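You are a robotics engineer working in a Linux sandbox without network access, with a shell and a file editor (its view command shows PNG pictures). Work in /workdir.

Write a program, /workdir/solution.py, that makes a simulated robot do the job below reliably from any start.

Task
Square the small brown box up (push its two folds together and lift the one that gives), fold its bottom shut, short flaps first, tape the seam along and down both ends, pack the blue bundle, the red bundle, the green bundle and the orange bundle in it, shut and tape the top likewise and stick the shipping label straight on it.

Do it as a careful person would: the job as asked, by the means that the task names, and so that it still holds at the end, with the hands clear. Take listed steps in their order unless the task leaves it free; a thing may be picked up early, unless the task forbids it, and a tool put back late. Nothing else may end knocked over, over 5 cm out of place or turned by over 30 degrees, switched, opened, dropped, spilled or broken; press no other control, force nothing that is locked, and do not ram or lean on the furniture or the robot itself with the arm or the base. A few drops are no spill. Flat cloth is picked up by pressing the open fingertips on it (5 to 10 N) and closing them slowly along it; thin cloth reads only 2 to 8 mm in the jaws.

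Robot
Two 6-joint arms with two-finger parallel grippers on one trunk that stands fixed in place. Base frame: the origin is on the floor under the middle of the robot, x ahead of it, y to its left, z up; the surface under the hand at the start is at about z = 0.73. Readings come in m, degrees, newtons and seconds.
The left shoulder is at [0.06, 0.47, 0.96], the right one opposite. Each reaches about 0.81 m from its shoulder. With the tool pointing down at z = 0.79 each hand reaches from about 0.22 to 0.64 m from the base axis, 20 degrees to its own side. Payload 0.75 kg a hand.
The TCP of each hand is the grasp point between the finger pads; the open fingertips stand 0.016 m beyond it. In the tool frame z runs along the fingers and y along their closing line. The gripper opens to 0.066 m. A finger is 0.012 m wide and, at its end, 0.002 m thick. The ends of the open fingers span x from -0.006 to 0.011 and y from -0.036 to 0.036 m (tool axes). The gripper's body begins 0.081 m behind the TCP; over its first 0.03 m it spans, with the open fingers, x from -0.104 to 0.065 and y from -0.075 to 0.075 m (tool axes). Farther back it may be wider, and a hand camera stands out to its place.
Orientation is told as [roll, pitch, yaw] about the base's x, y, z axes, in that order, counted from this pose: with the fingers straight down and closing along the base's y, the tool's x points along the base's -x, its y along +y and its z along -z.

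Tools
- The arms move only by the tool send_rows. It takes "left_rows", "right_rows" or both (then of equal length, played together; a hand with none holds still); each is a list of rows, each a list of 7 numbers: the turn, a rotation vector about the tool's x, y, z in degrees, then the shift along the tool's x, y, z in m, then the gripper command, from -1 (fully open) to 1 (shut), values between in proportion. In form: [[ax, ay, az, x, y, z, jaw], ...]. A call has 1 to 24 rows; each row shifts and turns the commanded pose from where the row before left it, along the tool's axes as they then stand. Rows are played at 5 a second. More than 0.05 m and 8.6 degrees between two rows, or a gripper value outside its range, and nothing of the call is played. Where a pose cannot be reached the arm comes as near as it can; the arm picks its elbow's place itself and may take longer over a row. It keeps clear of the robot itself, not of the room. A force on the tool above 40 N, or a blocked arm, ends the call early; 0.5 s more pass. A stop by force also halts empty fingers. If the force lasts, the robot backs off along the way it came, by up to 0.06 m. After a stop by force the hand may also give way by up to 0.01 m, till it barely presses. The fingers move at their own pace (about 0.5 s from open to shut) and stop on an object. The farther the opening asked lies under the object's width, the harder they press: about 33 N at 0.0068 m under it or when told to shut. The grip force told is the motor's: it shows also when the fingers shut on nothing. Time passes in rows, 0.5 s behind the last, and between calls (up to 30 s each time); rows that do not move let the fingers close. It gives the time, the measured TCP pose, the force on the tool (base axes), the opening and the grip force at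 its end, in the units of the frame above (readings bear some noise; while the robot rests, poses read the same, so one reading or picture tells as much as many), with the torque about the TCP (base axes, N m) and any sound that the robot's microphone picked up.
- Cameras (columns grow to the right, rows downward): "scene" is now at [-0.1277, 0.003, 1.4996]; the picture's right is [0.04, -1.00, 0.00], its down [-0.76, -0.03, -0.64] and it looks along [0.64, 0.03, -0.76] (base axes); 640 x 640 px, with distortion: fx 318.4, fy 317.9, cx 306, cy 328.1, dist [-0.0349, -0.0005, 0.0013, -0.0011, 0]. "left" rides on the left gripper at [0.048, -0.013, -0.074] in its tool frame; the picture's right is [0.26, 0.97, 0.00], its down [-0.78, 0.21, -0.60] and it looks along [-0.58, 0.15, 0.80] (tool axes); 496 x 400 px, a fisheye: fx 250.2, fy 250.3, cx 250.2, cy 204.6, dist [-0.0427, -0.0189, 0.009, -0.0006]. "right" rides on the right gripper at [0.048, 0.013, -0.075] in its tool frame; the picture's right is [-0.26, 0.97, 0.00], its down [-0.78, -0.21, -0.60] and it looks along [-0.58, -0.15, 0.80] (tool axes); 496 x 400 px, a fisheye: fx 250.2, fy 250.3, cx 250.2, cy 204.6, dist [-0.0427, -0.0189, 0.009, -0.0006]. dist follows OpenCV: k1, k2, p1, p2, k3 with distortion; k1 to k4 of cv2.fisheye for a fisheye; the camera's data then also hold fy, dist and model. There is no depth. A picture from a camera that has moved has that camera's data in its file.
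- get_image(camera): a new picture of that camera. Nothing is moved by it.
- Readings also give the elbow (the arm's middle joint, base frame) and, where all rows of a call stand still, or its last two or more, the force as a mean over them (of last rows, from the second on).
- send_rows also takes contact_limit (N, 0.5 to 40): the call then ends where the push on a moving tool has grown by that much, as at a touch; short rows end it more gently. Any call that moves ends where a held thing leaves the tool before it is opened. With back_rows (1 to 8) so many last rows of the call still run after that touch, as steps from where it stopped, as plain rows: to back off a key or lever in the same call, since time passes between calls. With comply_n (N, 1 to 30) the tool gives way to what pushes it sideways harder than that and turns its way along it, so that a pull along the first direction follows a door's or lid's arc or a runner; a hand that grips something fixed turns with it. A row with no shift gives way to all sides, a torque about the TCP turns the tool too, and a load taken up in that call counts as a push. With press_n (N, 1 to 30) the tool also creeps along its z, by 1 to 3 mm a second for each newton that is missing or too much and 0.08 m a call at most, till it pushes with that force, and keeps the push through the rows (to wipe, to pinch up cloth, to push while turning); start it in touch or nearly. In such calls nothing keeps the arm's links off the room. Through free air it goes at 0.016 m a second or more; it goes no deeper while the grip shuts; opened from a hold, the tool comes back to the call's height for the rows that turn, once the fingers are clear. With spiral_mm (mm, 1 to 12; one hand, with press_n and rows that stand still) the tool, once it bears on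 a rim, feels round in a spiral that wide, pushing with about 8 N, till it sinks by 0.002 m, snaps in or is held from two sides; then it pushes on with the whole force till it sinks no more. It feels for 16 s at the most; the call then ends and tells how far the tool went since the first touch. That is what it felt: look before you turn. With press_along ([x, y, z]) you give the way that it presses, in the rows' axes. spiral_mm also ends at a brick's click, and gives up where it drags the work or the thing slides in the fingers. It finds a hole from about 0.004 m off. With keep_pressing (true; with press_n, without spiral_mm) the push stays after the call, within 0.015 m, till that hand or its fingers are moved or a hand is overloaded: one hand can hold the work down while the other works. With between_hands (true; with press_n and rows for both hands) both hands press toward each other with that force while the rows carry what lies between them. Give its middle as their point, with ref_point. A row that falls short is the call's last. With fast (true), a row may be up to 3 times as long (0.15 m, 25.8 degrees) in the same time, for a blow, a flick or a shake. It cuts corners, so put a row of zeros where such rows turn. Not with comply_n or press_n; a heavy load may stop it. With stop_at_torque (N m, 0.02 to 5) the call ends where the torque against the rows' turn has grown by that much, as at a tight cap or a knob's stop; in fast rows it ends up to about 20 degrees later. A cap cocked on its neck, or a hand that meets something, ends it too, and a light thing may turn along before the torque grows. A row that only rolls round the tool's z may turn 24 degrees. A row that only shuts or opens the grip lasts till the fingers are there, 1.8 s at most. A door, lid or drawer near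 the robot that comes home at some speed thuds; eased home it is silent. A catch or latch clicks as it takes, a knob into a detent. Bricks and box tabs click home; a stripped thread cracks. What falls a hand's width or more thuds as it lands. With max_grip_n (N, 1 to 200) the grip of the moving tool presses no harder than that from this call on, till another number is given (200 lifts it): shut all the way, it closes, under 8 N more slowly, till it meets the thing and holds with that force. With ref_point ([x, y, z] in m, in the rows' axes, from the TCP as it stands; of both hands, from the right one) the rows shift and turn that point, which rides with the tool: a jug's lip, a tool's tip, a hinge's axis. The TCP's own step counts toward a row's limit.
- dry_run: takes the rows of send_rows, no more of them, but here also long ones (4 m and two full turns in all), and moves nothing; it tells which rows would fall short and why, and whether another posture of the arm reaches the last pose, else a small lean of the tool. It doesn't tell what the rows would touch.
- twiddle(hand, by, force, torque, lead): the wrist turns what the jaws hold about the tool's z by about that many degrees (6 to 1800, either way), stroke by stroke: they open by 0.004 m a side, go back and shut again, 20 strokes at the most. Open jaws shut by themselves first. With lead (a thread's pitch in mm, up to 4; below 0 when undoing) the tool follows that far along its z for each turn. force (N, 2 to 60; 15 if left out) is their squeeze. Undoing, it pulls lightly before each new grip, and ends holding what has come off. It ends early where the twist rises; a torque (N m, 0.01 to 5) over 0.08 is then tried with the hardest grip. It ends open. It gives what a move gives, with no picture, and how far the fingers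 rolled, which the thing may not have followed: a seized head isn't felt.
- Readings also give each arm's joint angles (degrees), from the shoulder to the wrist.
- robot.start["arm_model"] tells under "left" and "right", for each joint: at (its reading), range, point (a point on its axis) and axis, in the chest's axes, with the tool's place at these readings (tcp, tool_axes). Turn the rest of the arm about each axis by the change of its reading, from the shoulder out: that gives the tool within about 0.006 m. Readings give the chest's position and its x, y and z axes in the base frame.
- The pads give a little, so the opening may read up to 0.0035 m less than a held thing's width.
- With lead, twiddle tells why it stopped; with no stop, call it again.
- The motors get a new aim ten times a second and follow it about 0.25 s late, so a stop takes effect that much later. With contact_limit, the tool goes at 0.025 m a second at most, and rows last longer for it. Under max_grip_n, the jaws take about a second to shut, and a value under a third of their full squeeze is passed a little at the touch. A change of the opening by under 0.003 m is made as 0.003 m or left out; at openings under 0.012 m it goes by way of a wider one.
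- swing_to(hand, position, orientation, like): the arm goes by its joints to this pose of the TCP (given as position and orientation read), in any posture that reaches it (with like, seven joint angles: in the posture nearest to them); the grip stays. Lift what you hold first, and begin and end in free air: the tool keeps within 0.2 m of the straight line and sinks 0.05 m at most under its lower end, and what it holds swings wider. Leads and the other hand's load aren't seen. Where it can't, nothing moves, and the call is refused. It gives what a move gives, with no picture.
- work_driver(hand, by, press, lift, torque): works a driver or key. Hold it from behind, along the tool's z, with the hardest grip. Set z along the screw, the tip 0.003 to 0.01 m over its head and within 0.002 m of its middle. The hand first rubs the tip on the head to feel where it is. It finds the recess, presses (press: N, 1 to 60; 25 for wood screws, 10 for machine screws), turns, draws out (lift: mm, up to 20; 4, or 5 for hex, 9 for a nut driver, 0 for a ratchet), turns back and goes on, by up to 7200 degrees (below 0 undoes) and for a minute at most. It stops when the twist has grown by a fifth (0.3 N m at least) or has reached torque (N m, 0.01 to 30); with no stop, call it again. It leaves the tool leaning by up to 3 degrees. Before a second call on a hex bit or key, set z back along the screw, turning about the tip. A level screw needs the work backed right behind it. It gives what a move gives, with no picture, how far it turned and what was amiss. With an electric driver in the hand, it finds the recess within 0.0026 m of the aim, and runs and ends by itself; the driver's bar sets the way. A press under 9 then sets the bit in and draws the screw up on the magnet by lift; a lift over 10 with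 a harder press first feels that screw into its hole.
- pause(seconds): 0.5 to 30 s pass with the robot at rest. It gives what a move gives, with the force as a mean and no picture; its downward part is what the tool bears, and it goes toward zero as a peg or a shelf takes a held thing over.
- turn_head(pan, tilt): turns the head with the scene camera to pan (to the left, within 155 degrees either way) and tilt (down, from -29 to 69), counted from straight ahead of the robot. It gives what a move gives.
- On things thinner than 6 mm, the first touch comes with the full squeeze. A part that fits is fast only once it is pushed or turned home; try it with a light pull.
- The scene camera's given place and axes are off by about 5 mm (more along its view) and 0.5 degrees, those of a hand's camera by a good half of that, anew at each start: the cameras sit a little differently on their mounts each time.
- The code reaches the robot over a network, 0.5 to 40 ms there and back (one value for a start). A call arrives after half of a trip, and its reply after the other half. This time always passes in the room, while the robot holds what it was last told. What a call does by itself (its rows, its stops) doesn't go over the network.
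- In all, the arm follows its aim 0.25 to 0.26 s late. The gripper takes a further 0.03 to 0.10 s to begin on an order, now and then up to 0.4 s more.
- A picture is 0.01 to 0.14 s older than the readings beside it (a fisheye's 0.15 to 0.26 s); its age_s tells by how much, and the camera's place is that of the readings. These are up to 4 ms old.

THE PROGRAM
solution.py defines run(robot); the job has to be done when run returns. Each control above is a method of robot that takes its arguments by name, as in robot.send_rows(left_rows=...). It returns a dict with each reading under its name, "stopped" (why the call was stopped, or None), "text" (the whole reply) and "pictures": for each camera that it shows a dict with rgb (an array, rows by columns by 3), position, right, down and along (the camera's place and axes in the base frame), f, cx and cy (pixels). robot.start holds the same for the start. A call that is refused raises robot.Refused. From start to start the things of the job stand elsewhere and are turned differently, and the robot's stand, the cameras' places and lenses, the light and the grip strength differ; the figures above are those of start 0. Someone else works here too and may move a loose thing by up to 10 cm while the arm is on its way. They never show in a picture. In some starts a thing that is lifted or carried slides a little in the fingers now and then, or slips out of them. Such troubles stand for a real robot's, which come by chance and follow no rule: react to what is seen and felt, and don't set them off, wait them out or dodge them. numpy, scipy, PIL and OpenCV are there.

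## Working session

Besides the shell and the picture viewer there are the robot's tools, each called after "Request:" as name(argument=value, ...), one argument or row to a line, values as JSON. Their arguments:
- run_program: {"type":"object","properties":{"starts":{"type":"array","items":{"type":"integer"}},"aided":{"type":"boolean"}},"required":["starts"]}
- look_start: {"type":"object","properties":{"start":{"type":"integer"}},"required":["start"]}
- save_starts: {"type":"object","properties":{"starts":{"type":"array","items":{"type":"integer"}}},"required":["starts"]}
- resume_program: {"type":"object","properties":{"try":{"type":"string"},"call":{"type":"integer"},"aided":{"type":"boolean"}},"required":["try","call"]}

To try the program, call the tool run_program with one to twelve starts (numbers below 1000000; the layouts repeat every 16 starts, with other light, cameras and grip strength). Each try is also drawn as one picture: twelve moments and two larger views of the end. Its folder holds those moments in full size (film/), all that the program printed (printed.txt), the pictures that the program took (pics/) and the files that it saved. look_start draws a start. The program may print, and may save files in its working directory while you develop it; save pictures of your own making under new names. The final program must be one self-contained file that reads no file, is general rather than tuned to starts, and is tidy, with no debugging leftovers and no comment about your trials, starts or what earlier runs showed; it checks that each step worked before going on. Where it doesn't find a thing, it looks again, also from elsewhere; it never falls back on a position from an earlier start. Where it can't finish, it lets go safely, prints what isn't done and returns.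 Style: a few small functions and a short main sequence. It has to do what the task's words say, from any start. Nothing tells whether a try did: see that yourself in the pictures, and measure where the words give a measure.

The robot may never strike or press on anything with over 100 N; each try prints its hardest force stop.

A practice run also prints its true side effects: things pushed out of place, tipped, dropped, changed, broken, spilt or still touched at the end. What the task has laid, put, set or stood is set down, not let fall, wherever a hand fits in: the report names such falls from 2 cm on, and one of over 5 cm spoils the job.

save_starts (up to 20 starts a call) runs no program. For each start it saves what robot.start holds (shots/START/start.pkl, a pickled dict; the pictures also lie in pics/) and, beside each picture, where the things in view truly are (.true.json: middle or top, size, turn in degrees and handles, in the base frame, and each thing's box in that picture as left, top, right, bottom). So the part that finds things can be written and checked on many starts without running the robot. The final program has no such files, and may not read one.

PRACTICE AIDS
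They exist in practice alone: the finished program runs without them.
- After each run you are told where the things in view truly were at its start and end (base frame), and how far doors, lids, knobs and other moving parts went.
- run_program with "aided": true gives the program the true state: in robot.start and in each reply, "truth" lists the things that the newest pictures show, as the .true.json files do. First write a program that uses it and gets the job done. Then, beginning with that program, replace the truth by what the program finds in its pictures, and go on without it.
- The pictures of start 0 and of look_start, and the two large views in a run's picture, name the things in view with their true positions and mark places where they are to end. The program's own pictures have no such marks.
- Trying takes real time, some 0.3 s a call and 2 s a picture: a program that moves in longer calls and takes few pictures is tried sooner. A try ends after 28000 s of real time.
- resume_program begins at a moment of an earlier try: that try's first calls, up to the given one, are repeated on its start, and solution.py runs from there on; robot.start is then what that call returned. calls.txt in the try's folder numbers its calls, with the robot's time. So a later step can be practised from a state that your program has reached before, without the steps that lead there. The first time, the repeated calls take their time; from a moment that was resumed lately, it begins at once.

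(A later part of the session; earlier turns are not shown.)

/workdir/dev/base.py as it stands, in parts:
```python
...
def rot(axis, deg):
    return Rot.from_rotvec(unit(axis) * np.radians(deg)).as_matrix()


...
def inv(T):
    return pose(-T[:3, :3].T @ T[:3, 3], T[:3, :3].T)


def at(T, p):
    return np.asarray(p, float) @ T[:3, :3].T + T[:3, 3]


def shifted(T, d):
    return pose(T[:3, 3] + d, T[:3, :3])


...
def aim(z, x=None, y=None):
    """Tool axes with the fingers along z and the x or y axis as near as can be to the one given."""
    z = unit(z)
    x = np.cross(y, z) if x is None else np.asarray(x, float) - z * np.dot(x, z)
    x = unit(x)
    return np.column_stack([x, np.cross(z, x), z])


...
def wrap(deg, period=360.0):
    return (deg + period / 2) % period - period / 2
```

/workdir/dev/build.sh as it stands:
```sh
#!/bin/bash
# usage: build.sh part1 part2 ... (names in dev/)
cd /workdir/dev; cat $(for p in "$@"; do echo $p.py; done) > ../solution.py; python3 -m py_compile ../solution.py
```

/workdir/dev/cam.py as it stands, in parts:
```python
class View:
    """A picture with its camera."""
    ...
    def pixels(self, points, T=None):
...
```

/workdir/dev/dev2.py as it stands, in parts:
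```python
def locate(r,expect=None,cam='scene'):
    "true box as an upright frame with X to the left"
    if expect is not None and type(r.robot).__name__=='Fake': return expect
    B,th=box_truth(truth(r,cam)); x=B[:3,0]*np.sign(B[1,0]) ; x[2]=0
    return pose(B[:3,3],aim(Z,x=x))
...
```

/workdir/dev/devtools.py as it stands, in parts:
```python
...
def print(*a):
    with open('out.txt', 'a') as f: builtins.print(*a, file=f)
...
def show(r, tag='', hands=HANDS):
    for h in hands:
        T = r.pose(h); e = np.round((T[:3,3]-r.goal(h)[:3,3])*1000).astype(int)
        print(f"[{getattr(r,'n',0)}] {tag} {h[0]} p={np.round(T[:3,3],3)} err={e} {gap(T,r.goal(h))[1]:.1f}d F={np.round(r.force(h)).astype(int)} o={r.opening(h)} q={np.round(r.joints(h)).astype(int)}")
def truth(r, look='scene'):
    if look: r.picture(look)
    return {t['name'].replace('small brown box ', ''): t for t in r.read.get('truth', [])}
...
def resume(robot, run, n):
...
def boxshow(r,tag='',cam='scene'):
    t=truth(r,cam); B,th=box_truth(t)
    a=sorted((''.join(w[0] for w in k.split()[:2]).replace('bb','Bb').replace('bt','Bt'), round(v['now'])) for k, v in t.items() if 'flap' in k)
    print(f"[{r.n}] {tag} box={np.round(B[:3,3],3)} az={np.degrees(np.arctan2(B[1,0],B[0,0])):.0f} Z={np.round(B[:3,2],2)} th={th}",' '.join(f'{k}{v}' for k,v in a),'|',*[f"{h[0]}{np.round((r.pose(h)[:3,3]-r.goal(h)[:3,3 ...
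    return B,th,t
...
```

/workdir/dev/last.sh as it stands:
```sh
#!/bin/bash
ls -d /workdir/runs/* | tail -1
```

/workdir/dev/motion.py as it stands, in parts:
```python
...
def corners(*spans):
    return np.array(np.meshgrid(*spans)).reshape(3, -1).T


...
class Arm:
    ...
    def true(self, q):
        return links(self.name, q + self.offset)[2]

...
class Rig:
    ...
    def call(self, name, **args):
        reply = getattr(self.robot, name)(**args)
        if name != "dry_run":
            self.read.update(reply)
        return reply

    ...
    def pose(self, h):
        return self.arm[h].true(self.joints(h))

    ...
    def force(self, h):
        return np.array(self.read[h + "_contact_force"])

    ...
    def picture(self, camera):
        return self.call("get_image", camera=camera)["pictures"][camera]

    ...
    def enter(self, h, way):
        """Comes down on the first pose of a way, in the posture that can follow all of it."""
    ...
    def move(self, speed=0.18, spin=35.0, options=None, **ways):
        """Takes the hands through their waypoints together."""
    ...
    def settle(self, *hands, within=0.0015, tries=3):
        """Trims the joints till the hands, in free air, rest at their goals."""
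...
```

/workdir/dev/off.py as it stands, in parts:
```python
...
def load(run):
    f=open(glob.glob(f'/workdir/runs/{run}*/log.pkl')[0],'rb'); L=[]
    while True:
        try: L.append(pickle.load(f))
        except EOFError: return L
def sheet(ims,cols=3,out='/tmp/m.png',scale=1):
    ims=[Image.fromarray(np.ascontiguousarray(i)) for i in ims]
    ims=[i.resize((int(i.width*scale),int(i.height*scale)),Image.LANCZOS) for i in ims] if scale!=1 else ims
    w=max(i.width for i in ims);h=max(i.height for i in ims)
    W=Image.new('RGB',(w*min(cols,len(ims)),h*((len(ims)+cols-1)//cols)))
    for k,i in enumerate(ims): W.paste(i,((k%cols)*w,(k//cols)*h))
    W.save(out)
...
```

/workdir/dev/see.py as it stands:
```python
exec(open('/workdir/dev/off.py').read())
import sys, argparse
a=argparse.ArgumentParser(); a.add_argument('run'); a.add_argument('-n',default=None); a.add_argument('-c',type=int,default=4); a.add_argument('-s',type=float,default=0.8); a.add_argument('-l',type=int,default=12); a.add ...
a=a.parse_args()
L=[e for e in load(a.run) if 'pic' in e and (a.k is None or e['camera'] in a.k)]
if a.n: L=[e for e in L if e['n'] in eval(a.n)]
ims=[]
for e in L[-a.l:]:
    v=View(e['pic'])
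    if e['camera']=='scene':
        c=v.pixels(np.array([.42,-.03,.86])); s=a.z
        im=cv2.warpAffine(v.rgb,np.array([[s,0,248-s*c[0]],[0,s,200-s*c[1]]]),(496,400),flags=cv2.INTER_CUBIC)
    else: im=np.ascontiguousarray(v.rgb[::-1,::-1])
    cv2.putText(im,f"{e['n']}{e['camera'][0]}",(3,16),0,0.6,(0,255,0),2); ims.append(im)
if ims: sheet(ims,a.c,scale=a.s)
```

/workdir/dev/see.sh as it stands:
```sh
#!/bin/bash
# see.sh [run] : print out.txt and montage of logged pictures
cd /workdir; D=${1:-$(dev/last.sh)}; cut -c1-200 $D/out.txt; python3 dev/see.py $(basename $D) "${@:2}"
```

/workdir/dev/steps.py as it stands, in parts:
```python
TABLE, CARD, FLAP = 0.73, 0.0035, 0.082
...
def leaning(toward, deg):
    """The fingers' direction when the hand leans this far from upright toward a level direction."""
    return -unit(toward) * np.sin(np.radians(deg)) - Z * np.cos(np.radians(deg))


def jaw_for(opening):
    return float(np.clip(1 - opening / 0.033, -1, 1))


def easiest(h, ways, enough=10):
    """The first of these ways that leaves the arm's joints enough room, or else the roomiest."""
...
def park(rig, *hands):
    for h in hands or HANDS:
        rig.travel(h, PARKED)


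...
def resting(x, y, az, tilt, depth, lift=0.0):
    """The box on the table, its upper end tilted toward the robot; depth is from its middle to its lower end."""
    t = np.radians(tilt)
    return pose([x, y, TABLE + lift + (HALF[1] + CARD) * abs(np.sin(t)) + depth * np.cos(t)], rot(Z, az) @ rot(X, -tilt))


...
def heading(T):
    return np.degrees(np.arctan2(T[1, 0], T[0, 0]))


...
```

```bash
cd /workdir; cat >> dev/steps.py <<'EOF'


BUNDLE = np.array([0.147, 0.037, 0.1])
FLOOR = -0.057 + CARD / 2
SLOTS = ((-0.075, 14), (-0.05, 11), (0.075, -14), (0.008, 0))


def in_box(box, x, z, lean=0.0, yaw=0.0):
    """A bundle across the box, the middle of its foot at x, its lowest edge z over the floor, its top leaning to the left."""
    R = rot(Y, lean) @ rot(Z, 90 + yaw)
    return box @ pose([x, 0, FLOOR + z + BUNDLE[1] / 2 * abs(np.sin(np.radians(lean)))] + R @ [0, 0, BUNDLE[2] / 2], R)


def stow(rig, box, grip, x, lean):
    """Lets the held bundle in between the flaps slantwise, turns it across and stands it in its place."""
    entry = 0.035 if x > 0 and lean else 0.012
    def way(yaw):
        poses = [(entry, 0.21, 0, yaw), (entry, 0.15, 0, yaw), (entry, 0.145, 0, 0), (entry, 0.11, 0, 0)]
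        poses += [(x, 0.02, lean, 0)] if x > 0 else [(entry - 0.012, 0.03, 0, 0), (x, 0.008, lean, 0)]
        return [in_box(box, *p) @ grip for p in poses + [(x, -0.003, lean, 0)]]
    way = easiest("left", map(way, (-50, 50)))
    rig.enter("left", way)
    rig.settle("left")
    for T in way[1:]:
        rig.move(speed=0.06, left=T)
        note(rig, "stow")
    rig.grip(left=jaw_for(0.047))
    note(rig, "open")
    rig.move(speed=0.06, left=[way[-1] @ pose([0, 0, -0.03]), shifted(way[-1] @ pose([0, 0, -0.03]), 0.09 * Z)])
EOF
cat > dev/e31.py <<'EOF'
def bundles(t): return {k.split()[0]:v for k,v in t.items() if 'bundle' in k}
def note(r,tag=''):
    try:
        B,th,t=boxshow(r,tag); box=pose(B[:3,3],aim(Z,x=B[:3,0]*np.sign(B[1,0])))
        print('       ',[(k,np.round(at(inv(box),v['centre'])*1000).astype(int).tolist(),round(wrap(v['yaw']-heading(box)-90,180)),v['tilt']) for k,v in bundles(t).items() if v['centre'][1]<0.2],np.round(r.force('left')))
    except Exception as e: print(tag,'no box',e)
def run(robot):
    r = resume(robot,'056',465); want=resting(.349,.038,85,0,.0645)
    seen={'blue':(.291,.351,-101),'red':(.401,.338,-85),'green':(.484,.33,-79),'orange':(.586,.354,112)}
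    grip=pose([-0.008,0,0.05],aim(leaning(X,14),x=X))
    for name,(x,lean) in zip(seen,SLOTS):
        box=locate(r,want); b=seen[name]
        def way(k):
            T=pose([b[0],b[1],0.78],rot(Z,b[2]+k))@grip
            return [shifted(T,0.05*Z),T,shifted(T,0.2*Z)]
        w=easiest('left',map(way,(180,0) if name=='orange' else (0,180))[::-1] if 0 else map(way,sorted((0,180),key=lambda k:np.cos(np.radians(b[2]+k-60+60))-0.3*np.sin(np.radians(b[2]+k)))))
        r.grip(left=-1); r.enter('left',w); r.settle('left'); r.move(speed=0.06,left=w[1]); r.grip(left=1); show(r,name,['left'])
        r.move(speed=0.08,left=shifted(w[1],0.04*Z)); r.call('pause',seconds=0.5); t=truth(r,'left'); show(r,'lifted',['left']); print(bundles(t).get(name),at(r.pose('left')@inv(grip),[0,0,0]))
        r.arm['left'].held=at(inv(grip),corners(*np.outer(BUNDLE/2,[-1,1])))
        stow(r,box,grip,x,lean); r.arm['left'].held=np.zeros((0,3))
        r.picture('left'); park(r,'left'); note(r,'done')
EOF
dev/build.sh base motion devtools steps dev2 e31; python3 dev/fake.py 056 465
```

```text
dry ok: calls 150 time 130
```

Request:
resume_program(
  try="056_start15",
  call=465,
  aided=true,
)

```text
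start 15: the program ran to its end; ended at 593 s after 151 calls; force stops 3, the hardest at 41 N; side effects: none; picture: runs/057_start15/film.png
truly, at the start (base frame, m): small brown box middle [0.446, 0.022, 0.732], turned -90.0 degrees; blue bundle middle [0.291, 0.351, 0.78], turned -101.0 degrees; small brown box inside top [0.391, 0.022, 0.816], turned -90.0 degrees; red bundle middle [0.411, 0.281, 0.78], turned -86.0 degrees; green bundle middle [0.484, 0.33, 0.78], turned -79.0 degrees; orange bundle middle [0.586, 0.354, 0.78], turned 112.0 degrees; shipping label middle [0.521, -0.34, 0.805], turned -90.0 degrees; small brown box left bottom flap middle [0.347, 0.05, 0.739], turned to 0.0 degrees (shut 90.0, open 0.0); small brown box front bottom flap middle [0.343, 0.022, 0.732], turned to 0.0 degrees (shut 90.0, open 0.0); small brown box left wall middle [0.446, 0.05, 0.739], turned to 2.0 degrees (shut 90.0, open 0.0); small brown box back bottom flap middle [0.343, -0.142, 0.741], turned to 0.0 degrees (shut 90.0, open 0.0); small brown box back wall middle [0.446, -0.142, 0.741], turned to 178.0 degrees (shut 90.0, open 0.0); small brown box left top flap middle [0.545, 0.05, 0.739], turned to 0.0 degrees (shut 90.0, open 0.0); small brown box front top flap middle [0.549, 0.022, 0.732], turned to 0.0 degrees (shut 90.0, open 0.0); small brown box back top flap middle [0.549, -0.142, 0.741], turned to 0.0 degrees (shut 90.0, open 0.0); leaflet middle [0.735, -0.06, 0.863], turned -90.0 degrees
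truly, at the end (base frame, m): small brown box middle [0.428, 0.044, 0.792], turned -92.0 degrees; blue bundle middle [0.345, -0.042, 0.787], turned -2.0 degrees; red bundle middle [0.348, -0.005, 0.787], turned -2.0 degrees; green bundle middle [0.338, 0.089, 0.787], turned 7.0 degrees; orange bundle middle [0.347, 0.012, 0.855], turned -177.0 degrees; shipping label middle [0.521, -0.34, 0.805], turned -90.0 degrees; small brown box left top flap middle [0.346, 0.155, 0.891], turned to -1.2 degrees (shut 90.0, open 0.0); small brown box right top flap middle [0.341, -0.069, 0.891], turned to 0.8 degrees (shut 90.0, open 0.0); small brown box left wall middle [0.346, 0.154, 0.792], turned to 87.7 degrees (shut 90.0, open 0.0); small brown box back top flap middle [0.258, 0.042, 0.895], turned to -1.4 degrees (shut 90.0, open 0.0); small brown box front top flap middle [0.436, 0.043, 0.894], turned to -10.6 degrees (shut 90.0, open 0.0); label feeder middle [0.547, -0.34, 0.767], turned -90.0 degrees; red tape gun middle [0.465, -0.488, 0.759], turned 2.0 degrees; small brown box right wall middle [0.341, -0.069, 0.792], turned to 87.7 degrees (shut 90.0, open 0.0); small brown box left bottom flap middle [0.347, 0.113, 0.735], turned to 89.7 degrees (shut 90.0, open 0.0); small brown box back wall middle [0.259, 0.042, 0.792], turned to 92.3 degrees (shut 90.0, open 0.0)
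truly, parts that move: small brown box left bottom flap turns from 90 (shut) to 0 (open) degrees: 0 at the start, 0 to 90.8 on the way, 89.7 at the end; small brown box front bottom flap turns from 90 (shut) to 0 (open) degrees: 0 at the start, 0 to 90.3 on the way, 90 at the end; small brown box left wall turns from 90 (shut) to 0 (open) degrees: 2 at the start, 2 to 87.7 on the way, 87.7 at the end; small brown box back bottom flap turns from 90 (shut) to 0 (open) degrees: 0 at the start, 0 to 90.2 on the way, 90 at the end; small brown box back wall turns from 90 (shut) to 0 (open) degrees: 178 at the start, 92.3 to 178 on the way, 92.3 at the end; small brown box left top flap turns from 90 (shut) to 0 (open) degrees: 0 at the start, -11.6 to 3.1 on the way, -1.2 at the end; small brown box front top flap turns from 90 (shut) to 0 (open) degrees: 0 at the start, -27.4 to 1.1 on the way, -10.6 at the end; small brown box back top flap turns from 90 (shut) to 0 (open) degrees: 0 at the start, -6.4 to 1.1 on the way, -1.4 at the end
```

```bash
cd /workdir; cut -c1-190 runs/057_start15/out.txt | sed 's/Z=\[.*th=87.7//; s/Bb90//; s/fb90//; s/lb90//'; dev/see.sh "" -l 8 -s 0.6 -c 4 -k left >/dev/null
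```

```text
[474] blue l p=[0.288 0.343 0.829] err=[-1  0 -1] 0.3d F=[0 1 4] o=0.0369 q=[  18    1  141   23   38 -101]
[477] lifted l p=[0.287 0.344 0.866] err=[-2  1 -4] 0.9d F=[ 0  0 -9] o=0.0369 q=[ 18  -5 138  19  47 -96]
{'name': 'blue bundle', 'centre': [0.289, 0.353, 0.817], 'size': [0.147, 0.037, 0.1], 'yaw': -102.0, 'tilt': 1, 'foot_top_z': [0.767, 0.868]} [0.2884 0.3521 0.8159]
[485] stow box=[0.349 0.037 0.792] az=85  Bt1  ft1  lt-1 rb90 rt1 | l[2 2 2] r[-2 -1  0]
        [('blue', [24, -5, 148], -49, 4)] [ 2. -2. -0.]
[487] stow box=[0.349 0.037 0.792] az=85  Bt1  ft1  lt-1 rb90 rt1 | l[0 1 2] r[-2 -1  0]
        [('blue', [23, -3, 144], 1, 4)] [-5. 10. -6.]
[489] stow box=[0.349 0.037 0.792] az=85  Bt1  ft1  lt-1 rb90 rt1 | l[1 0 3] r[-2 -1  0]
        [('blue', [23, -3, 110], 1, 4)] [ 1. -1. -1.]
[491] stow box=[0.349 0.037 0.792] az=85  Bt1  ft1  lt-1 rb90 rt1 | l[ 1 -1  4] r[-2 -1  0]
        [('blue', [9, -3, 32], 2, 4)] [ 1. -1. -0.]
[493] stow box=[0.349 0.037 0.792] az=85  Bt1  ft1  lt-1 rb90 rt1 | l[0 0 4] r[-2 -1  0]
        [('blue', [-54, -2, 10], 1, 10)] [ 1. -0. -1.]
[495] stow box=[0.349 0.037 0.792] az=85  Bt1  ft1  lt-1 rb90 rt1 | l[ 0 -1  4] r[-2 -1  0]
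        [('blue', [-54, -3, -1], 1, 10)] [ 2. -1.  1.]
[498] open box=[0.349 0.037 0.792] az=85  Bt1  ft1  lt-1 rb90 rt1 | l[ 0 -2  4] r[-2 -1  0]
        [('blue', [-56, -2, -3], -1, 4)] [ 3. -3.  1.]
[503] done box=[0.349 0.038 0.792] az=85  Bt1 ft1  lt-1 rt1 | l[1 0 1] r[-2 -1  0]
        [('blue', [-60, -2, -5], -1, 0)] [ 5. -4.  2.]
[511] red l p=[0.403 0.331 0.83 ] err=[2 1 0] 0.2d F=[1 0 6] o=0.0367 q=[ 15  15 119  20  42 -84]
[514] lifted l p=[0.401 0.333 0.867] err=[-1  3 -3] 0.6d F=[ 0  1 -9] o=0.0367 q=[ 15  10 117  17  49 -81]
{'name': 'red bundle', 'centre': [0.399, 0.341, 0.817], 'size': [0.147, 0.037, 0.1], 'yaw': -85.0, 'tilt': 1, 'foot_top_z': [0.766, 0.868]} [0.4    0.3412 0.8171]
[522] stow box=[0.349 0.037 0.792] az=85  Bt1  ft1  lt-1 rb90 rt1 | l[1 0 4] r[-2 -2  1]
        [('blue', [-59, -2, -5], -1, 0), ('red', [20, -4, 149], -49, 2)] [ 0. -1. -0.]
[524] stow box=[0.349 0.037 0.792] az=85  Bt1  ft1  lt-1 rb90 rt1 | l[0 1 2] r[-2 -2  1]
        [('blue', [-59, -2, -5], -1, 0), ('red', [23, -3, 143], 1, 3)] [-6. 10. -6.]
[526] stow box=[0.349 0.037 0.792] az=85  Bt1  ft1  lt-1 rb90 rt1 | l[0 0 3] r[-2 -2  1]
        [('blue', [-59, -2, -5], -1, 0), ('red', [22, -4, 108], 2, 3)] [ 1.  0. -1.]
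[528] stow box=[0.349 0.037 0.792] az=85  Bt1  ft1  lt-1 rb90 rt1 | l[1 1 2] r[-2 -2  1]
        [('blue', [-59, -2, -5], -1, 0), ('red', [10, -5, 28], 2, 3)] [-0. -1. -0.]
[530] stow box=[0.349 0.037 0.792] az=85  Bt1  ft1  lt-1 rb90 rt1 | l[3 2 3] r[-2 -2  1]
        [('blue', [-72, -3, -5], 2, 0), ('red', [-29, -6, 8], 2, 8)] [ 0. -1. -1.]
[532] stow box=[0.349 0.037 0.792] az=85  Bt1  ft1  lt-1 rb90 rt1 | l[3 1 4] r[-2 -2  1]
        [('blue', [-74, -2, -5], 1, 0), ('red', [-30, -6, -2], 1, 8)] [1. 0. 1.]
[535] open box=[0.349 0.037 0.792] az=85  Bt1  ft1  lt-1 rb90 rt1 | l[3 1 4] r[-2 -2  1]
        [('blue', [-74, -2, -5], 1, 0), ('red', [-32, -6, -4], 1, 4)] [ 1. -2.  1.]
[540] done box=[0.349 0.038 0.792] az=85  Bt1 ft1  lt-1 rt1 | l[1 0 0] r[-2 -2  1]
        [('blue', [-74, -3, -5], 1, 0), ('red', [-36, -6, -5], 2, 0)] [ 5. -4.  3.]
[551] green l p=[0.487 0.321 0.831] err=[ 2 -1  1] 0.5d F=[2 0 5] o=0.0366 q=[ 13  26 100  17  49 -76]
[554] lifted l p=[0.485 0.323 0.867] err=[-1  0 -3] 0.8d F=[ 1  1 -9] o=0.0366 q=[ 14  23  98  15  56 -74]
{'name': 'green bundle', 'centre': [0.482, 0.332, 0.816], 'size': [0.147, 0.037, 0.1], 'yaw': -79.0, 'tilt': 2, 'foot_top_z': [0.765, 0.867]} [0.4827 0.3307 0.8173]
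[562] stow box=[0.349 0.037 0.792] az=85  Bt1  ft1  lt-12 rb90 rt1 | l[ 4 -2 10] r[-3 -2  1]
        [('blue', [-74, -2, -5], 1, 0), ('red', [-36, -5, -5], 2, 0), ('green', [52, 3, 160], -51, 23)] [ 2. -3.  4.]
[564] stow box=[0.344 0.041 0.792] az=88  Bt-4  ft1  lt-1 rb90 rt1 | l[6 3 3] r[-3 -2  1]
        [('blue', [-74, -3, -5], 1, 0), ('red', [-36, -6, -5], 1, 0), ('green', [44, 0, 150], -3, 24)] [-2.  6. -4.]
[566] stow box=[0.344 0.041 0.792] az=88  Bt-6  ft-5  lt-1 rb90 rt1 | l[6 0 7] r[-3 -2  1]
        [('blue', [-74, -3, -5], 1, 0), ('red', [-36, -6, -5], 1, 0), ('green', [41, -1, 118], -3, 23)] [ 2. -2.  2.]
[568] stow box=[0.344 0.042 0.792] az=88  Bt-2  ft-27  lt-1 rt1 | l[ 11 -12  46] r[-3 -2  1]
        [('blue', [-74, -4, -5], 1, 0), ('red', [-37, -6, -5], 1, 0), ('green', [50, -6, 74], 2, 29)] [-7. 12. 28.]
   STOP 569 stopped in row 2 (left hand): the force on the tool passed its limit at 40 N (the readings are 
[570] stow box=[0.344 0.042 0.792] az=88  Bt-2  ft-27  lt-1 rt1 | l[0 0 0] r[-3 -2  1]
        [('blue', [-74, -4, -5], 1, 0), ('red', [-37, -6, -5], 1, 0), ('green', [48, -6, 74], 0, 29)] [-1. -0. -2.]
[573] open box=[0.344 0.042 0.792] az=88  Bt-2  ft-19  lt-1 rt1 | l[-1  2  1] r[-3 -2  1]
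        [('blue', [-74, -4, -5], 1, 0), ('red', [-37, -6, -5], 1, 0), ('green', [49, -5, 78], 0, 26)] [-2.  4. -2.]
[578] done box=[0.344 0.042 0.792] az=88  Bt-2 ft-17  lt-1 rt1 | l[1 0 0] r[-3 -2  1]
        [('blue', [-74, -4, -5], 1, 0), ('red', [-37, -7, -5], 1, 0), ('green', [50, -5, 78], -2, 24)] [ 6. -4.  3.]
[589] orange l p=[0.591 0.345 0.833] err=[ 2 -1  3] 0.7d F=[-7  2  4] o=0.0366 q=[  9  41  73  14  59 -66]
[592] lifted l p=[0.588 0.347 0.866] err=[-1  0 -4] 0.6d F=[ 2  0 -7] o=0.0366 q=[  9  39  70  13  65 -65]
{'name': 'orange bundle', 'centre': [0.583, 0.356, 0.813], 'size': [0.147, 0.037, 0.1], 'yaw': 111.0, 'tilt': 1, 'foot_top_z': [0.762, 0.864]} [0.585  0.3541 0.8161]
[600] stow box=[0.343 0.043 0.792] az=89  Bt-1  ft-11  lt-1 rt1 | l[ 1  1 -1] r[-3 -2  1]
        [('blue', [-75, -4, -5], 0, 0), ('red', [-38, -7, -5], 0, 0), ('green', [43, 6, -5], 6, 0), ('orange', [28, 1, 145], -52, 13)] [ 0.  0. -1.]
[602] stow box=[0.343 0.043 0.792] az=88  Bt-1  ft-11  lt-1 rt1 | l[4 3 0] r[-3 -2  1]
        [('blue', [-75, -4, -5], 1, 0), ('red', [-38, -7, -5], 1, 0), ('green', [43, 6, -5], 7, 0), ('orange', [24, 1, 142], 0, 13)] [-4.  9. -5.]
[604] stow box=[0.343 0.043 0.792] az=88  Bt-1  ft-11  lt-1 rt1 | l[4 2 2] r[-3 -2  1]
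        [('blue', [-75, -4, -5], 1, 0), ('red', [-38, -7, -5], 1, 0), ('green', [43, 6, -5], 7, 0), ('orange', [22, 1, 109], -1, 12)] [ 2. -0.  1.]
   STOP 605 stopped in row 8 (left hand): the force on the tool passed its limit at 40 N (the readings are 
[606] stow box=[0.343 0.043 0.792] az=88  Bt-1  ft-11  lt-1 rt1 | l[0 0 0] r[-3 -2  1]
        [('blue', [-84, -4, -4], -1, 3), ('red', [-48, -7, -4], -1, 3), ('green', [27, 6, -3], 8, 18), ('orange', [-15, -6, 92], 0, 2)] [-1. -1.  0.]
   STOP 607 stopped in row 8 (left hand): the force on the tool passed its limit at 41 N (the readings are 
[608] stow box=[0.343 0.043 0.792] az=88  Bt-1  ft-11  lt-1 rt1 | l[0 0 0] r[-3 -2  1]
        [('blue', [-86, -4, -4], 0, 3), ('red', [-49, -6, -4], 0, 3), ('green', [25, 5, -3], 9, 18), ('orange', [-15, -7, 92], 0, 1)] [ 2. -2. -1.]
[611] open box=[0.343 0.043 0.792] az=88  Bt-1  ft-11  lt-1 rt1 | l[-1  0  0] r[-3 -2  1]
        [('blue', [-84, -4, -5], 0, 0), ('red', [-47, -6, -5], 0, 0), ('green', [33, 6, -4], 9, 10), ('orange', [-11, -6, 90], -1, 10)] [ 2. -4. -2.]
[616] done box=[0.343 0.043 0.792] az=89  Bt-1 ft-11  lt-1 rt1 | l[1 0 0] r[-3 -2  1]
        [('blue', [-85, -4, -5], -1, 0), ('red', [-48, -6, -5], -1, 0), ('green', [46, 7, -5], 8, 0), ('orange', [-31, -4, 63], 4, 90)] [ 6. -4.  2.]
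```

View /tmp/m.png

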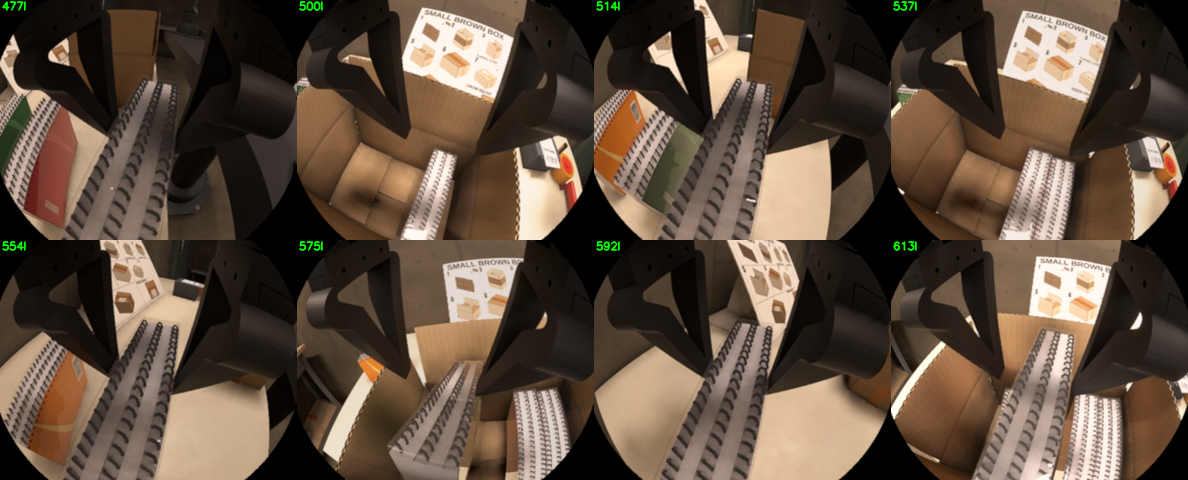

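```bash
cd /workdir
ls -d runs/00[1-6]*; cat dev/e3.py; python3 - <<'EOF'
import cv2; print(cv2.__version__, hasattr(cv2,'SIFT_create'), hasattr(cv2,'AKAZE_create'))
import scipy; print(scipy.__version__)
EOF
ls runs/003_start*/ | head -30; cat start0/pics/000_left.json; cat start0/pics/000_scene.json
```

```text
runs/002_start1
runs/003_start15
runs/003_start2
runs/004_start2
runs/005_start6
runs/005_start9
runs/006_start2
def run(robot):
    r = resume(robot,'008',12)
    for k in range(7):
        st=r.move(right=shifted(r.goal('right'),[-0.005,0.01,0]),left=shifted(r.goal('left'),[-0.007,-0.01,0]),speed=0.03); show(r,'push')
        brief(truth(r))
        if k in(2,4): r.picture('left'); r.picture('right')
        if st: break
    for dz in [0.005,0.005,0.01]:
        r.move(right=shifted(r.goal('right'),[0,0,dz]),speed=0.03); show(r,'lift'); brief(truth(r))
    r.picture('left'); r.picture('right')
4.12.0 True True
1.16.1
runs/003_start15/:
calls.txt
film
film.png
log.pkl
pics
printed.txt
solution.py

runs/003_start2/:
calls.txt
film
film.png
log.pkl
pics
printed.txt
solution.py
{"position": [0.3879, 0.3045, 1.1018], "right": [-0.2528, 0.9674, 0.0132], "down": [0.7881, 0.1979, 0.5829], "along": [0.5613, 0.1577, -0.8124], "f": 250.2, "cx": 250.2, "cy": 204.6, "fy": 250.3, "dist": [-0.0427, -0.0189, 0.009, -0.0006], "model": "fisheye", "age_s": 0.229}{"position": [-0.1277, 0.003, 1.4996], "right": [0.0395, -0.9992, 0.0], "down": [-0.7638, -0.0302, -0.6448], "along": [0.6443, 0.0254, -0.7644], "f": 318.4, "cx": 306.0, "cy": 328.1, "fy": 317.9, "dist": [-0.0349, -0.0005, 0.0013, -0.0011, 0], "model": "radial", "age_s": 0.027}
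```

```bash
cd /workdir; tail -32 runs/003_start15/solution.py; python3 - <<'EOF'
exec(open('dev/off.py').read())
L=load('003_start15'); P=[e for e in L if 'pic' in e]; print(len(L),len(P),[ (e['n'],e.get('camera')) for e in P])
sheet([e['pic']['rgb'] for e in P if e['pic']['model']=='fisheye'][:16],4,scale=0.7)
import pickle
s=pickle.load(open('shots/15/start.pkl','rb')); print(s['arm_model']); print(s['text'][-1500:])
EOF
```

```text
    print('   truth', {k.replace(' flap','').replace('bottom','b').replace('top','t'): v['now'] for k, v in t.items() if 'now' in v}, [(v['centre'], v['yaw'], v.get('tilt')) for k, v in t.items() if k == 'small brown box'])
def P(p, o=(0, 0, 0)): return pose(p, rpy(o))
def run(robot):
    print(os.getcwd(), os.path.exists('/workdir/NOTES.md'), os.listdir('.'))
    t0=time.time()
    r = Rig(robot)
    rng=np.random.default_rng(1)
    r.move(left=P([0.3,0.4,1.1]), right=P([0.3,-0.4,1.1]))
    r.picture('scene')
    for h in HANDS:
        s=SIDE[h]; n=0
        while n<16:
            p=np.array([rng.uniform(0.28,0.5),-s*rng.uniform(-0.05,0.3),rng.uniform(0.88,1.02)])
            R=rpy([s*rng.uniform(-15,50),rng.uniform(-40,30),s*rng.uniform(-50,110)])
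            T=pose(p,R); c=at(T,[0.048,0,-0.074]); a=R@[-0.58,-0.15*s,0.8]
            if a@unit(np.array([0.45,-0.06,0.74])-c)<0.9: continue
            ok=all(len(postures(h,B)) and abs(postures(h,B)[0][3])<120 and 25<postures(h,B)[0][4]<120 and postures(h,B)[0][2]>25 and abs(postures(h,B)[0][5])<165 for B in [blend(r.told[h],T,k) for k in np.linspace(0.05,1,10)])
            if not ok: continue
            r.move(**{h:T}); r.call('pause',seconds=0.5); r.picture(h); show(r,'cal',[h]); n+=1
        r.move(**{h:P([0.3,-0.4*s,1.1])})
    h='right'
    r.move(right=[P([0.3,-0.33,0.9]),P([0.3,-0.33,0.78])]); r.grip(h,1); show(r,'above',[h])
    old=r.told[h]
    st=r.move(right=P([0.3,-0.33,0.72]),options=dict(contact_limit=6)); show(r,'touch',[h]); print(r.read['text'][:300])
    r.call('pause',seconds=1); show(r,'pause',[h])
    r.move(right=r.told[h]); show(r,'zero',[h])
    r.move(right=shifted(r.told[h],[0,0,0.04])); show(r,'up',[h])
    r.call('swing_to',hand=h,position=[0.3,-0.33,0.78],orientation=[0,0,0]); r.told[h]=old; show(r,'swing',[h])
    for z in [0.77,0.76,0.755,0.75,0.745,0.74,0.735,0.73,0.725,0.72]:
        r.move(right=P([0.3,-0.33,z])); show(r,f'z{z}',[h])
    r.move(right=P([0.3,-0.33,0.8]))
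    print('real',time.time()-t0)
118 33 [(2, 'scene'), (5, 'left'), (8, 'left'), (11, 'left'), (14, 'left'), (17, 'left'), (20, 'left'), (23, 'left'), (26, 'left'), (29, 'left'), (32, 'left'), (35, 'left'), (38, 'left'), (41, 'left'), (44, 'left'), (47, 'left'), (50, 'left'), (54, 'right'), (57, 'right'), (60, 'right'), (63, 'right'), (66, 'right'), (69, 'right'), (72, 'right'), (75, 'right'), (78, 'right'), (81, 'right'), (84, 'right'), (87, 'right'), (90, 'right'), (93, 'right'), (96, 'right'), (99, 'right')]
{'left': {'at': [17.3, 9.44, 0.0, 86.19, -0.07, 85.65, 17.18], 'range': [[-175.0, 175.0], [-104.0, 70.0], [0.0, 0.0], [2.0, 178.0], [-175.0, 175.0], [-105.0, 126.0], [-175.0, 175.0]], 'point': [[0.06, 0.47, -0.048], [0.06, 0.47, 0.0], [0.06, 0.47, 0.0], [0.1631, 0.4379, 0.2862], [0.3531, 0.3787, 0.2666], [0.4481, 0.3491, 0.2568], [0.4459, 0.3499, 0.152]], 'axis': [[0.0, 0.0, -1.0], [0.2973, 0.9548, 0.0], [0.0, 0.0, 0.0], [0.2973, 0.9548, 0.0], [-0.9502, 0.2959, 0.098], [0.2974, 0.9547, 0.0011], [0.021, -0.0077, 0.9998]], 'slides': [False, False, False, False, False, False, False], 'tcp': [0.444, 0.3507, 0.0571], 'tool_axes': [[-0.9998, 0.0014, 0.0202], [0.0015, 1.0, 0.0077], [-0.0202, 0.0077, -0.9998]]}, 'right': {'at': [57.42, 43.89, 0.0, 35.41, 0.12, 102.09, 56.95], 'range': [[-175.0, 175.0], [-104.0, 70.0], [0.0, 0.0], [2.0, 178.0], [-175.0, 175.0], [-105.0, 126.0], [-175.0, 175.0]], 'point': [[0.06, -0.47, -0.0481], [0.06, -0.47, 0.0], [0.06, -0.47, 0.0], [0.1951, -0.2586, 0.1749], [0.3009, -0.093, 0.2121], [0.3538, -0.0102, 0.2306], [0.3523, -0.0122, 0.1259]], 'axis': [[0.0, 0.0, 1.0], [-0.8427, 0.5385, 0.0], [0.0, 0.0, 0.0], [-0.8427, 0.5385, 0.0], [0.5291, 0.828, 0.1857], [-0.8429, 0.5381, 0.002], [-0.0147, -0.0193, -0.9997]], 'slides': [False, False, False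, False, False, False, False], 'tcp': [0.351, -0.014, 0.031], 'tool_axes': [[-0.9999, -0.0077, 0.014], [-0.008, 0.9998, -0.0192], [-0.0139, -0.0193, -0.9997]]}}
time_s: 0.0
left_position: [0.444, 0.3506, 1.017]
left_orientation: [0.4, 1.2, -0.1]
left_contact_force: [-0.2, 0.3, 0.1]
left_wrist_torque: [0.03, 0.02, 0.02]
left_opening: 0.066
left_grasp_force: 0.1
left_joint angles: [17.3, 9.4, 0.0, 86.2, -0.1, 85.7, 17.2]
left_elbow: [0.1631, 0.4381, 1.2458]
right_position: [0.351, -0.0139, 0.9908]
right_orientation: [-1.1, 0.8, 0.4]
right_contact_force: [0.4, 2.3, 0.5]
right_wrist_torque: [-0.06, 0.03, 0.04]
right_opening: 0.066
right_grasp_force: 0.0
right_joint angles: [57.4, 43.9, 0.0, 35.4, 0.1, 102.1, 56.9]
right_elbow: [0.1952, -0.2589, 1.1349]
chest position: [-0.0001, -0.0001, 0.96]
chest axes: [[1.0, 0.0, 0.0], [0.0, 1.0, 0.0], [0.0, 0.0, 1.0]]
head pan, tilt: [5.6, 48.8]
```

View /tmp/m.png

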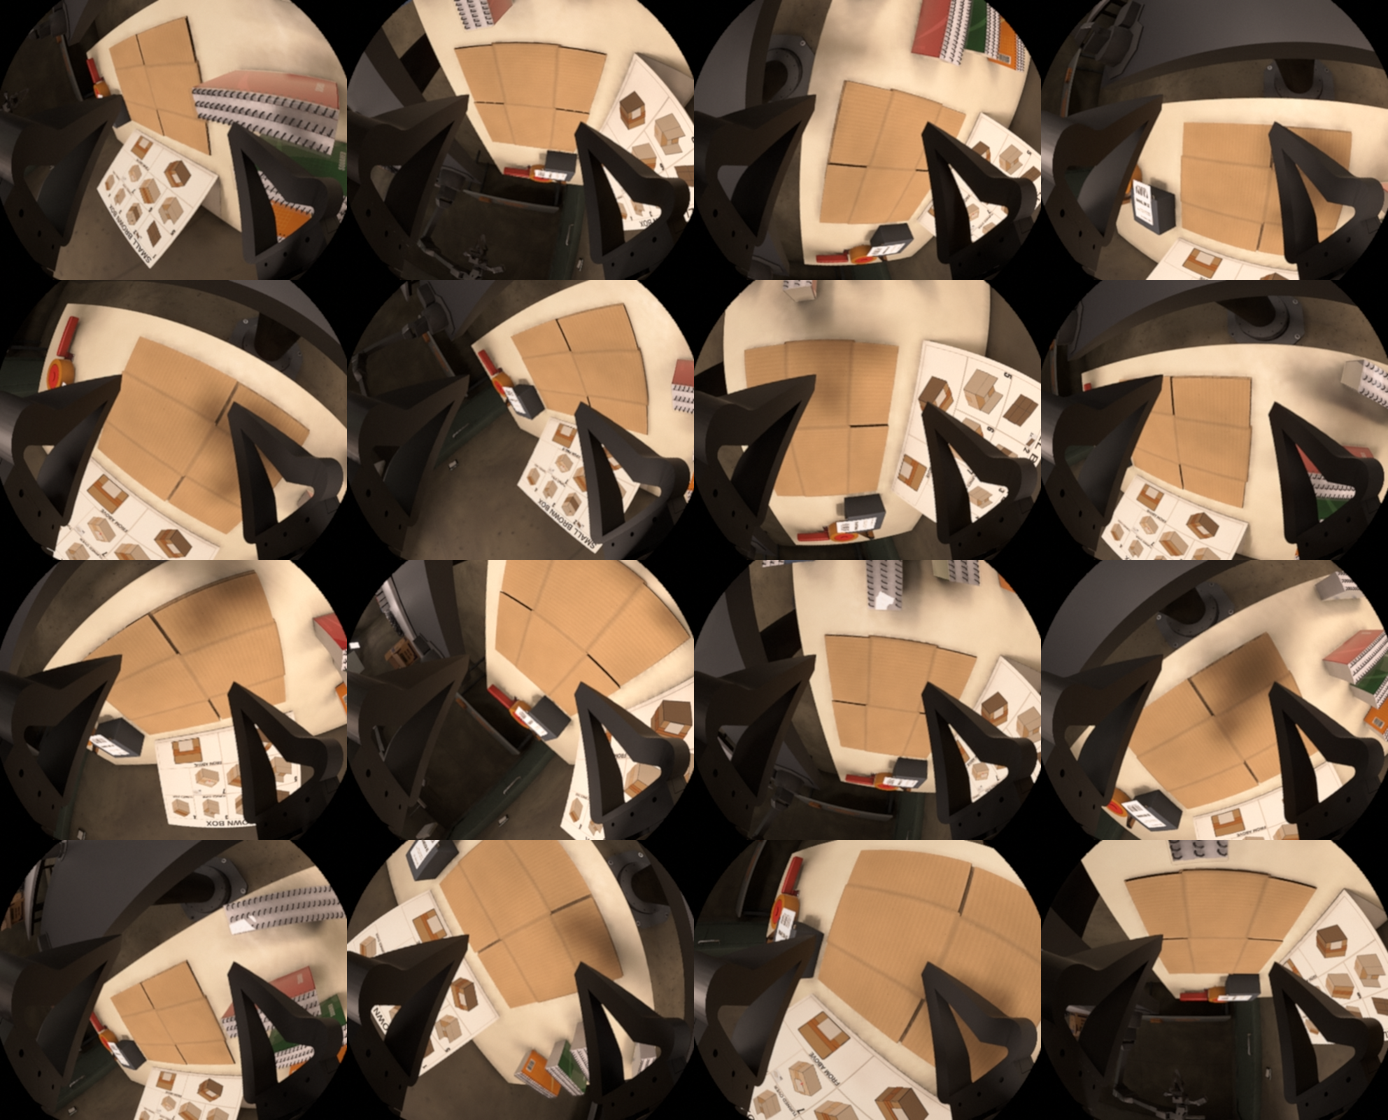

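Request:
save_starts(
  starts=[16,17,18,19,20,21,22,23,24,25,26,27,28,29,30,31],
)

```text
shots/16: start.pkl, pics/000_scene.true.json, pics/000_right.true.json, pics/000_left.true.json
shots/17: start.pkl, pics/000_scene.true.json, pics/000_right.true.json, pics/000_left.true.json
shots/18: start.pkl, pics/000_scene.true.json, pics/000_right.true.json, pics/000_left.true.json
shots/19: start.pkl, pics/000_scene.true.json, pics/000_right.true.json, pics/000_left.true.json
shots/20: start.pkl, pics/000_scene.true.json, pics/000_right.true.json, pics/000_left.true.json
shots/21: start.pkl, pics/000_scene.true.json, pics/000_right.true.json, pics/000_left.true.json
shots/22: start.pkl, pics/000_scene.true.json, pics/000_right.true.json, pics/000_left.true.json
shots/23: start.pkl, pics/000_scene.true.json, pics/000_right.true.json, pics/000_left.true.json
shots/24: start.pkl, pics/000_scene.true.json, pics/000_right.true.json, pics/000_left.true.json
shots/25: start.pkl, pics/000_scene.true.json, pics/000_right.true.json, pics/000_left.true.json
shots/26: start.pkl, pics/000_scene.true.json, pics/000_right.true.json, pics/000_left.true.json
shots/27: start.pkl, pics/000_scene.true.json, pics/000_right.true.json, pics/000_left.true.json
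shots/28: start.pkl, pics/000_scene.true.json, pics/000_right.true.json, pics/000_left.true.json
shots/29: start.pkl, pics/000_scene.true.json, pics/000_right.true.json, pics/000_left.true.json
shots/30: start.pkl, pics/000_scene.true.json, pics/000_right.true.json, pics/000_left.true.json
shots/31: start.pkl, pics/000_scene.true.json, pics/000_right.true.json, pics/000_left.true.json
```

```bash
cd /workdir; python3 - <<'EOF'
exec(open('dev/off.py').read())
import json
ims=[]
for k in range(16,32):
    s=pickle.load(open(f'shots/{k}/start.pkl','rb'))
    im=np.ascontiguousarray(s['pictures']['scene']['rgb'][100:480,20:620]); cv2.putText(im,str(k),(5,25),0,0.8,(0,255,0),2); ims.append(im)
    d=json.load(open(f'shots/{k}/pics/000_scene.true.json')); d=d if isinstance(d,list) else d['things']
    z={t['name']:t for t in d}
    print(k,s['chest position'],s['head pan, tilt'],s['pictures']['scene']['position'],round(s['pictures']['scene']['f']),round(s['pictures']['left']['f']),[(t['centre'],t['yaw']) for t in d if t['name'] in('small brown box',)],[t['foot_top_z'] for t in d if 'blue' in t['name']])
sheet(ims,4,scale=0.66)
EOF
```

```text
16 [-0.0001, 0.0001, 0.96] [0.2, 57.6] [-0.1358  0.0002  1.4894] 324 250 [([0.374, -0.004, 0.732], -67.0)] [[0.73, 0.83]]
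17 [0.0, -0.0001, 0.96] [5.4, 54.6] [-0.1327  0.007   1.4932] 295 250 [] [[0.73, 0.83]]
18 [-0.0001, 0.0001, 0.9598] [-2.5, 48.6] [-0.1265 -0.0036  1.5013] 338 250 [([0.446, 0.023, 0.732], -90.0)] [[0.73, 0.83]]
19 [0.0001, -0.0, 0.96] [2.4, 45.1] [-0.1233  0.0034  1.5064] 300 250 [([0.446, 0.073, 0.732], -90.0)] [[0.73, 0.83]]
20 [-0.0001, -0.0001, 0.96] [-2.1, 51.5] [-0.1293 -0.0029  1.4973] 318 250 [([0.422, 0.032, 0.732], -90.0)] [[0.73, 0.83]]
21 [0.0, -0.0001, 0.96] [5.5, 54.4] [-0.1326  0.0072  1.4936] 322 250 [] [[0.73, 0.83]]
22 [0.0, -0.0001, 0.96] [6.8, 50.6] [-0.1288  0.0093  1.4986] 300 250 [([0.446, 0.072, 0.732], -90.0)] [[0.73, 0.83]]
23 [-0.0001, -0.0, 0.96] [2.4, 59.1] [-0.1376  0.0028  1.4876] 317 250 [] [[0.73, 0.83]]
24 [-0.0, 0.0, 0.9598] [-9.3, 42.0] [-0.1219 -0.014   1.5109] 306 250 [] [[0.73, 0.83]]
25 [0.0, -0.0001, 0.96] [4.7, 42.5] [-0.1214  0.0069  1.5102] 299 250 [] [[0.73, 0.83]]
26 [0.0001, 0.0, 0.9601] [-4.5, 57.3] [-0.1356 -0.0056  1.4898] 340 250 [([0.455, -0.019, 0.732], -89.0)] [[0.73, 0.83]]
27 [-0.0, 0.0, 0.96] [9.8, 50.4] [-0.1293  0.0134  1.4988] 306 250 [] [[0.73, 0.83]]
28 [0.0, 0.0, 0.96] [2.0, 59.7] [-0.1371  0.0025  1.4849] 316 250 [] [[0.73, 0.83]]
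29 [0.0, 0.0002, 0.9601] [9.6, 39.5] [-0.1202  0.0147  1.5148] 299 250 [([0.421, 0.039, 0.732], -93.0)] [[0.73, 0.83]]
30 [0.0001, 0.0, 0.9599] [-7.1, 43.8] [-0.1228 -0.0106  1.5083] 319 250 [([0.431, -0.037, 0.732], -88.0)] [[0.73, 0.83]]
31 [-0.0001, -0.0001, 0.96] [8.6, 61.3] [-0.1409  0.01    1.485 ] 298 250 [([0.446, 0.022, 0.732], -90.0)] [[0.73, 0.83]]
```

View /tmp/m.png

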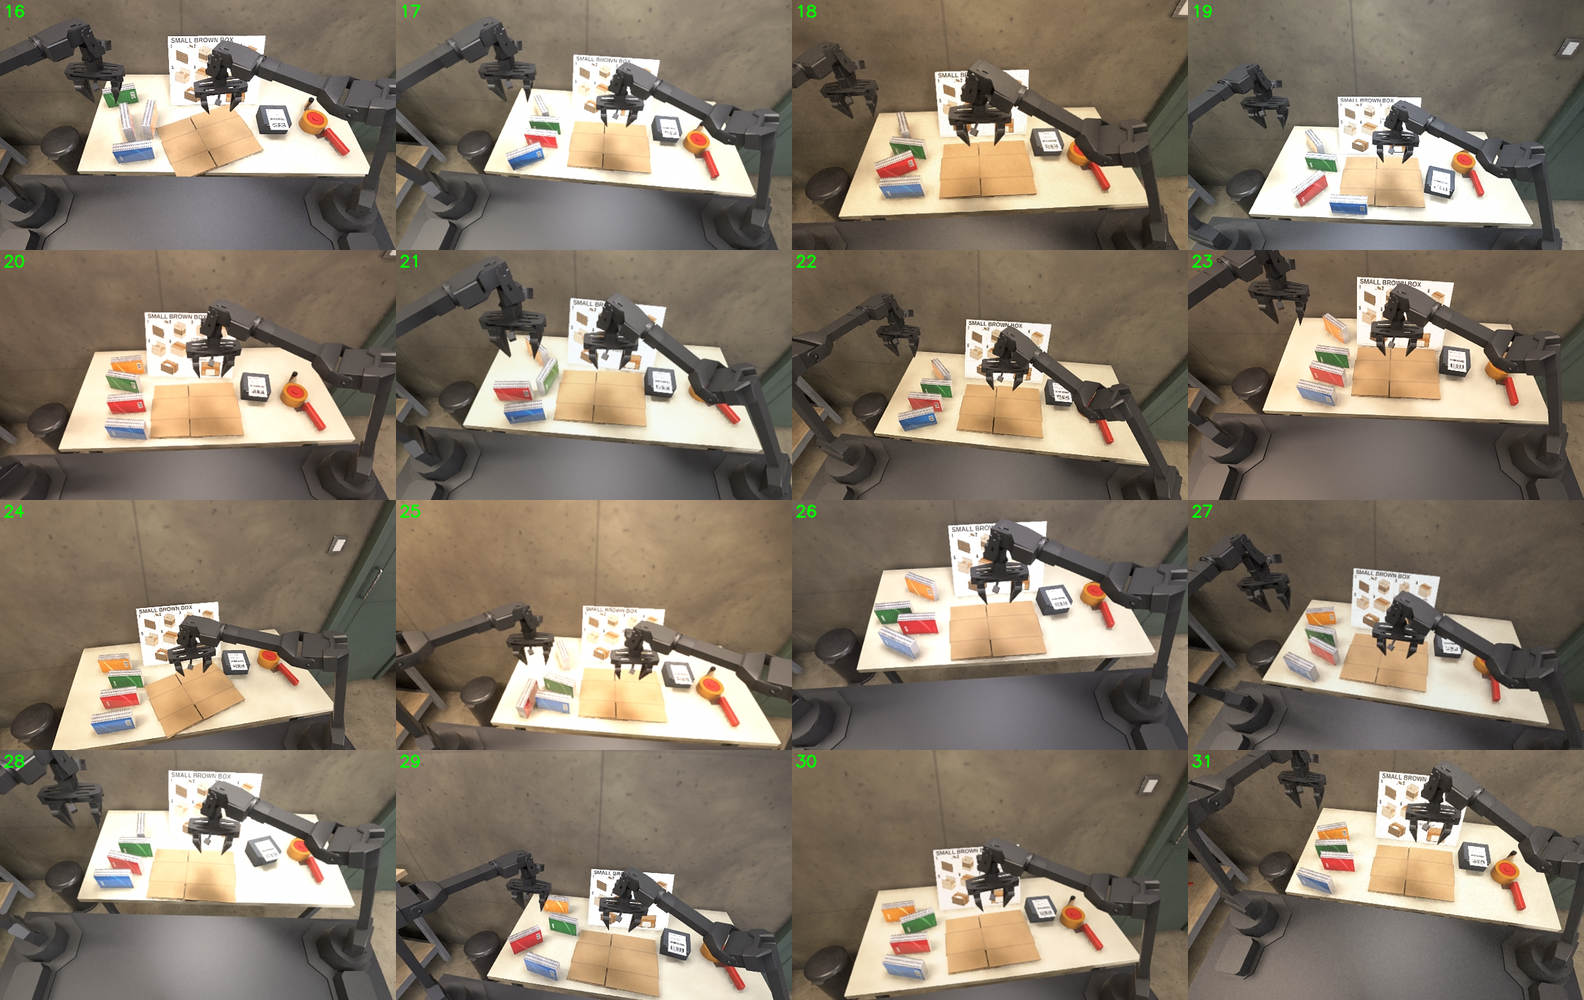

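```bash
cd /workdir; cat > dev/calan.py <<'EOF'
exec(open('/workdir/dev/off.py').read())
from scipy.optimize import least_squares
from scipy.ndimage import map_coordinates, gaussian_filter
def sample(img,px):
    p=px.reshape(-1,2).astype(np.float32); n=len(p); pad=(-n)%256
    p=np.vstack([p,np.zeros((pad,2),np.float32)]).reshape(-1,256,2)
    out=cv2.remap(img,p[...,0],p[...,1],cv2.INTER_LINEAR,borderMode=cv2.BORDER_CONSTANT)
    return out.reshape((-1,)+img.shape[2:])[:n].reshape(px.shape[:-1]+img.shape[2:])
def twist(v): return pose(v[:3],Rot.from_rotvec(v[3:]).as_matrix())
def top_view(v,F,T,z=0.0128,res=0.0005,ex=(-.17,.17),ey=(-.30,.135)):
    xs=np.arange(ex[1],ex[0],-res); ys=np.arange(ey[1],ey[0],-res)
    P=np.stack(np.broadcast_arrays(xs[:,None],ys[None,:],z),-1).astype(float).copy()
    P[...,2]=z-np.clip((P[...,1]+.055)/.165,0,1)*.0058
    return sample(v.rgb,v.pixels(at(F,P),T))
EOF
python3 - <<'EOF'
exec(open('dev/calan.py').read())
L=load('003_start15'); P=[e for e in L if 'pic' in e]
F=pose([.446,.022,.73])
ims=[top_view(View(e['pic']),F,None) for e in P if e['n'] in (17,23,29,66)]
sheet(ims,2,scale=0.85)
EOF
```

```text
(no output)
```

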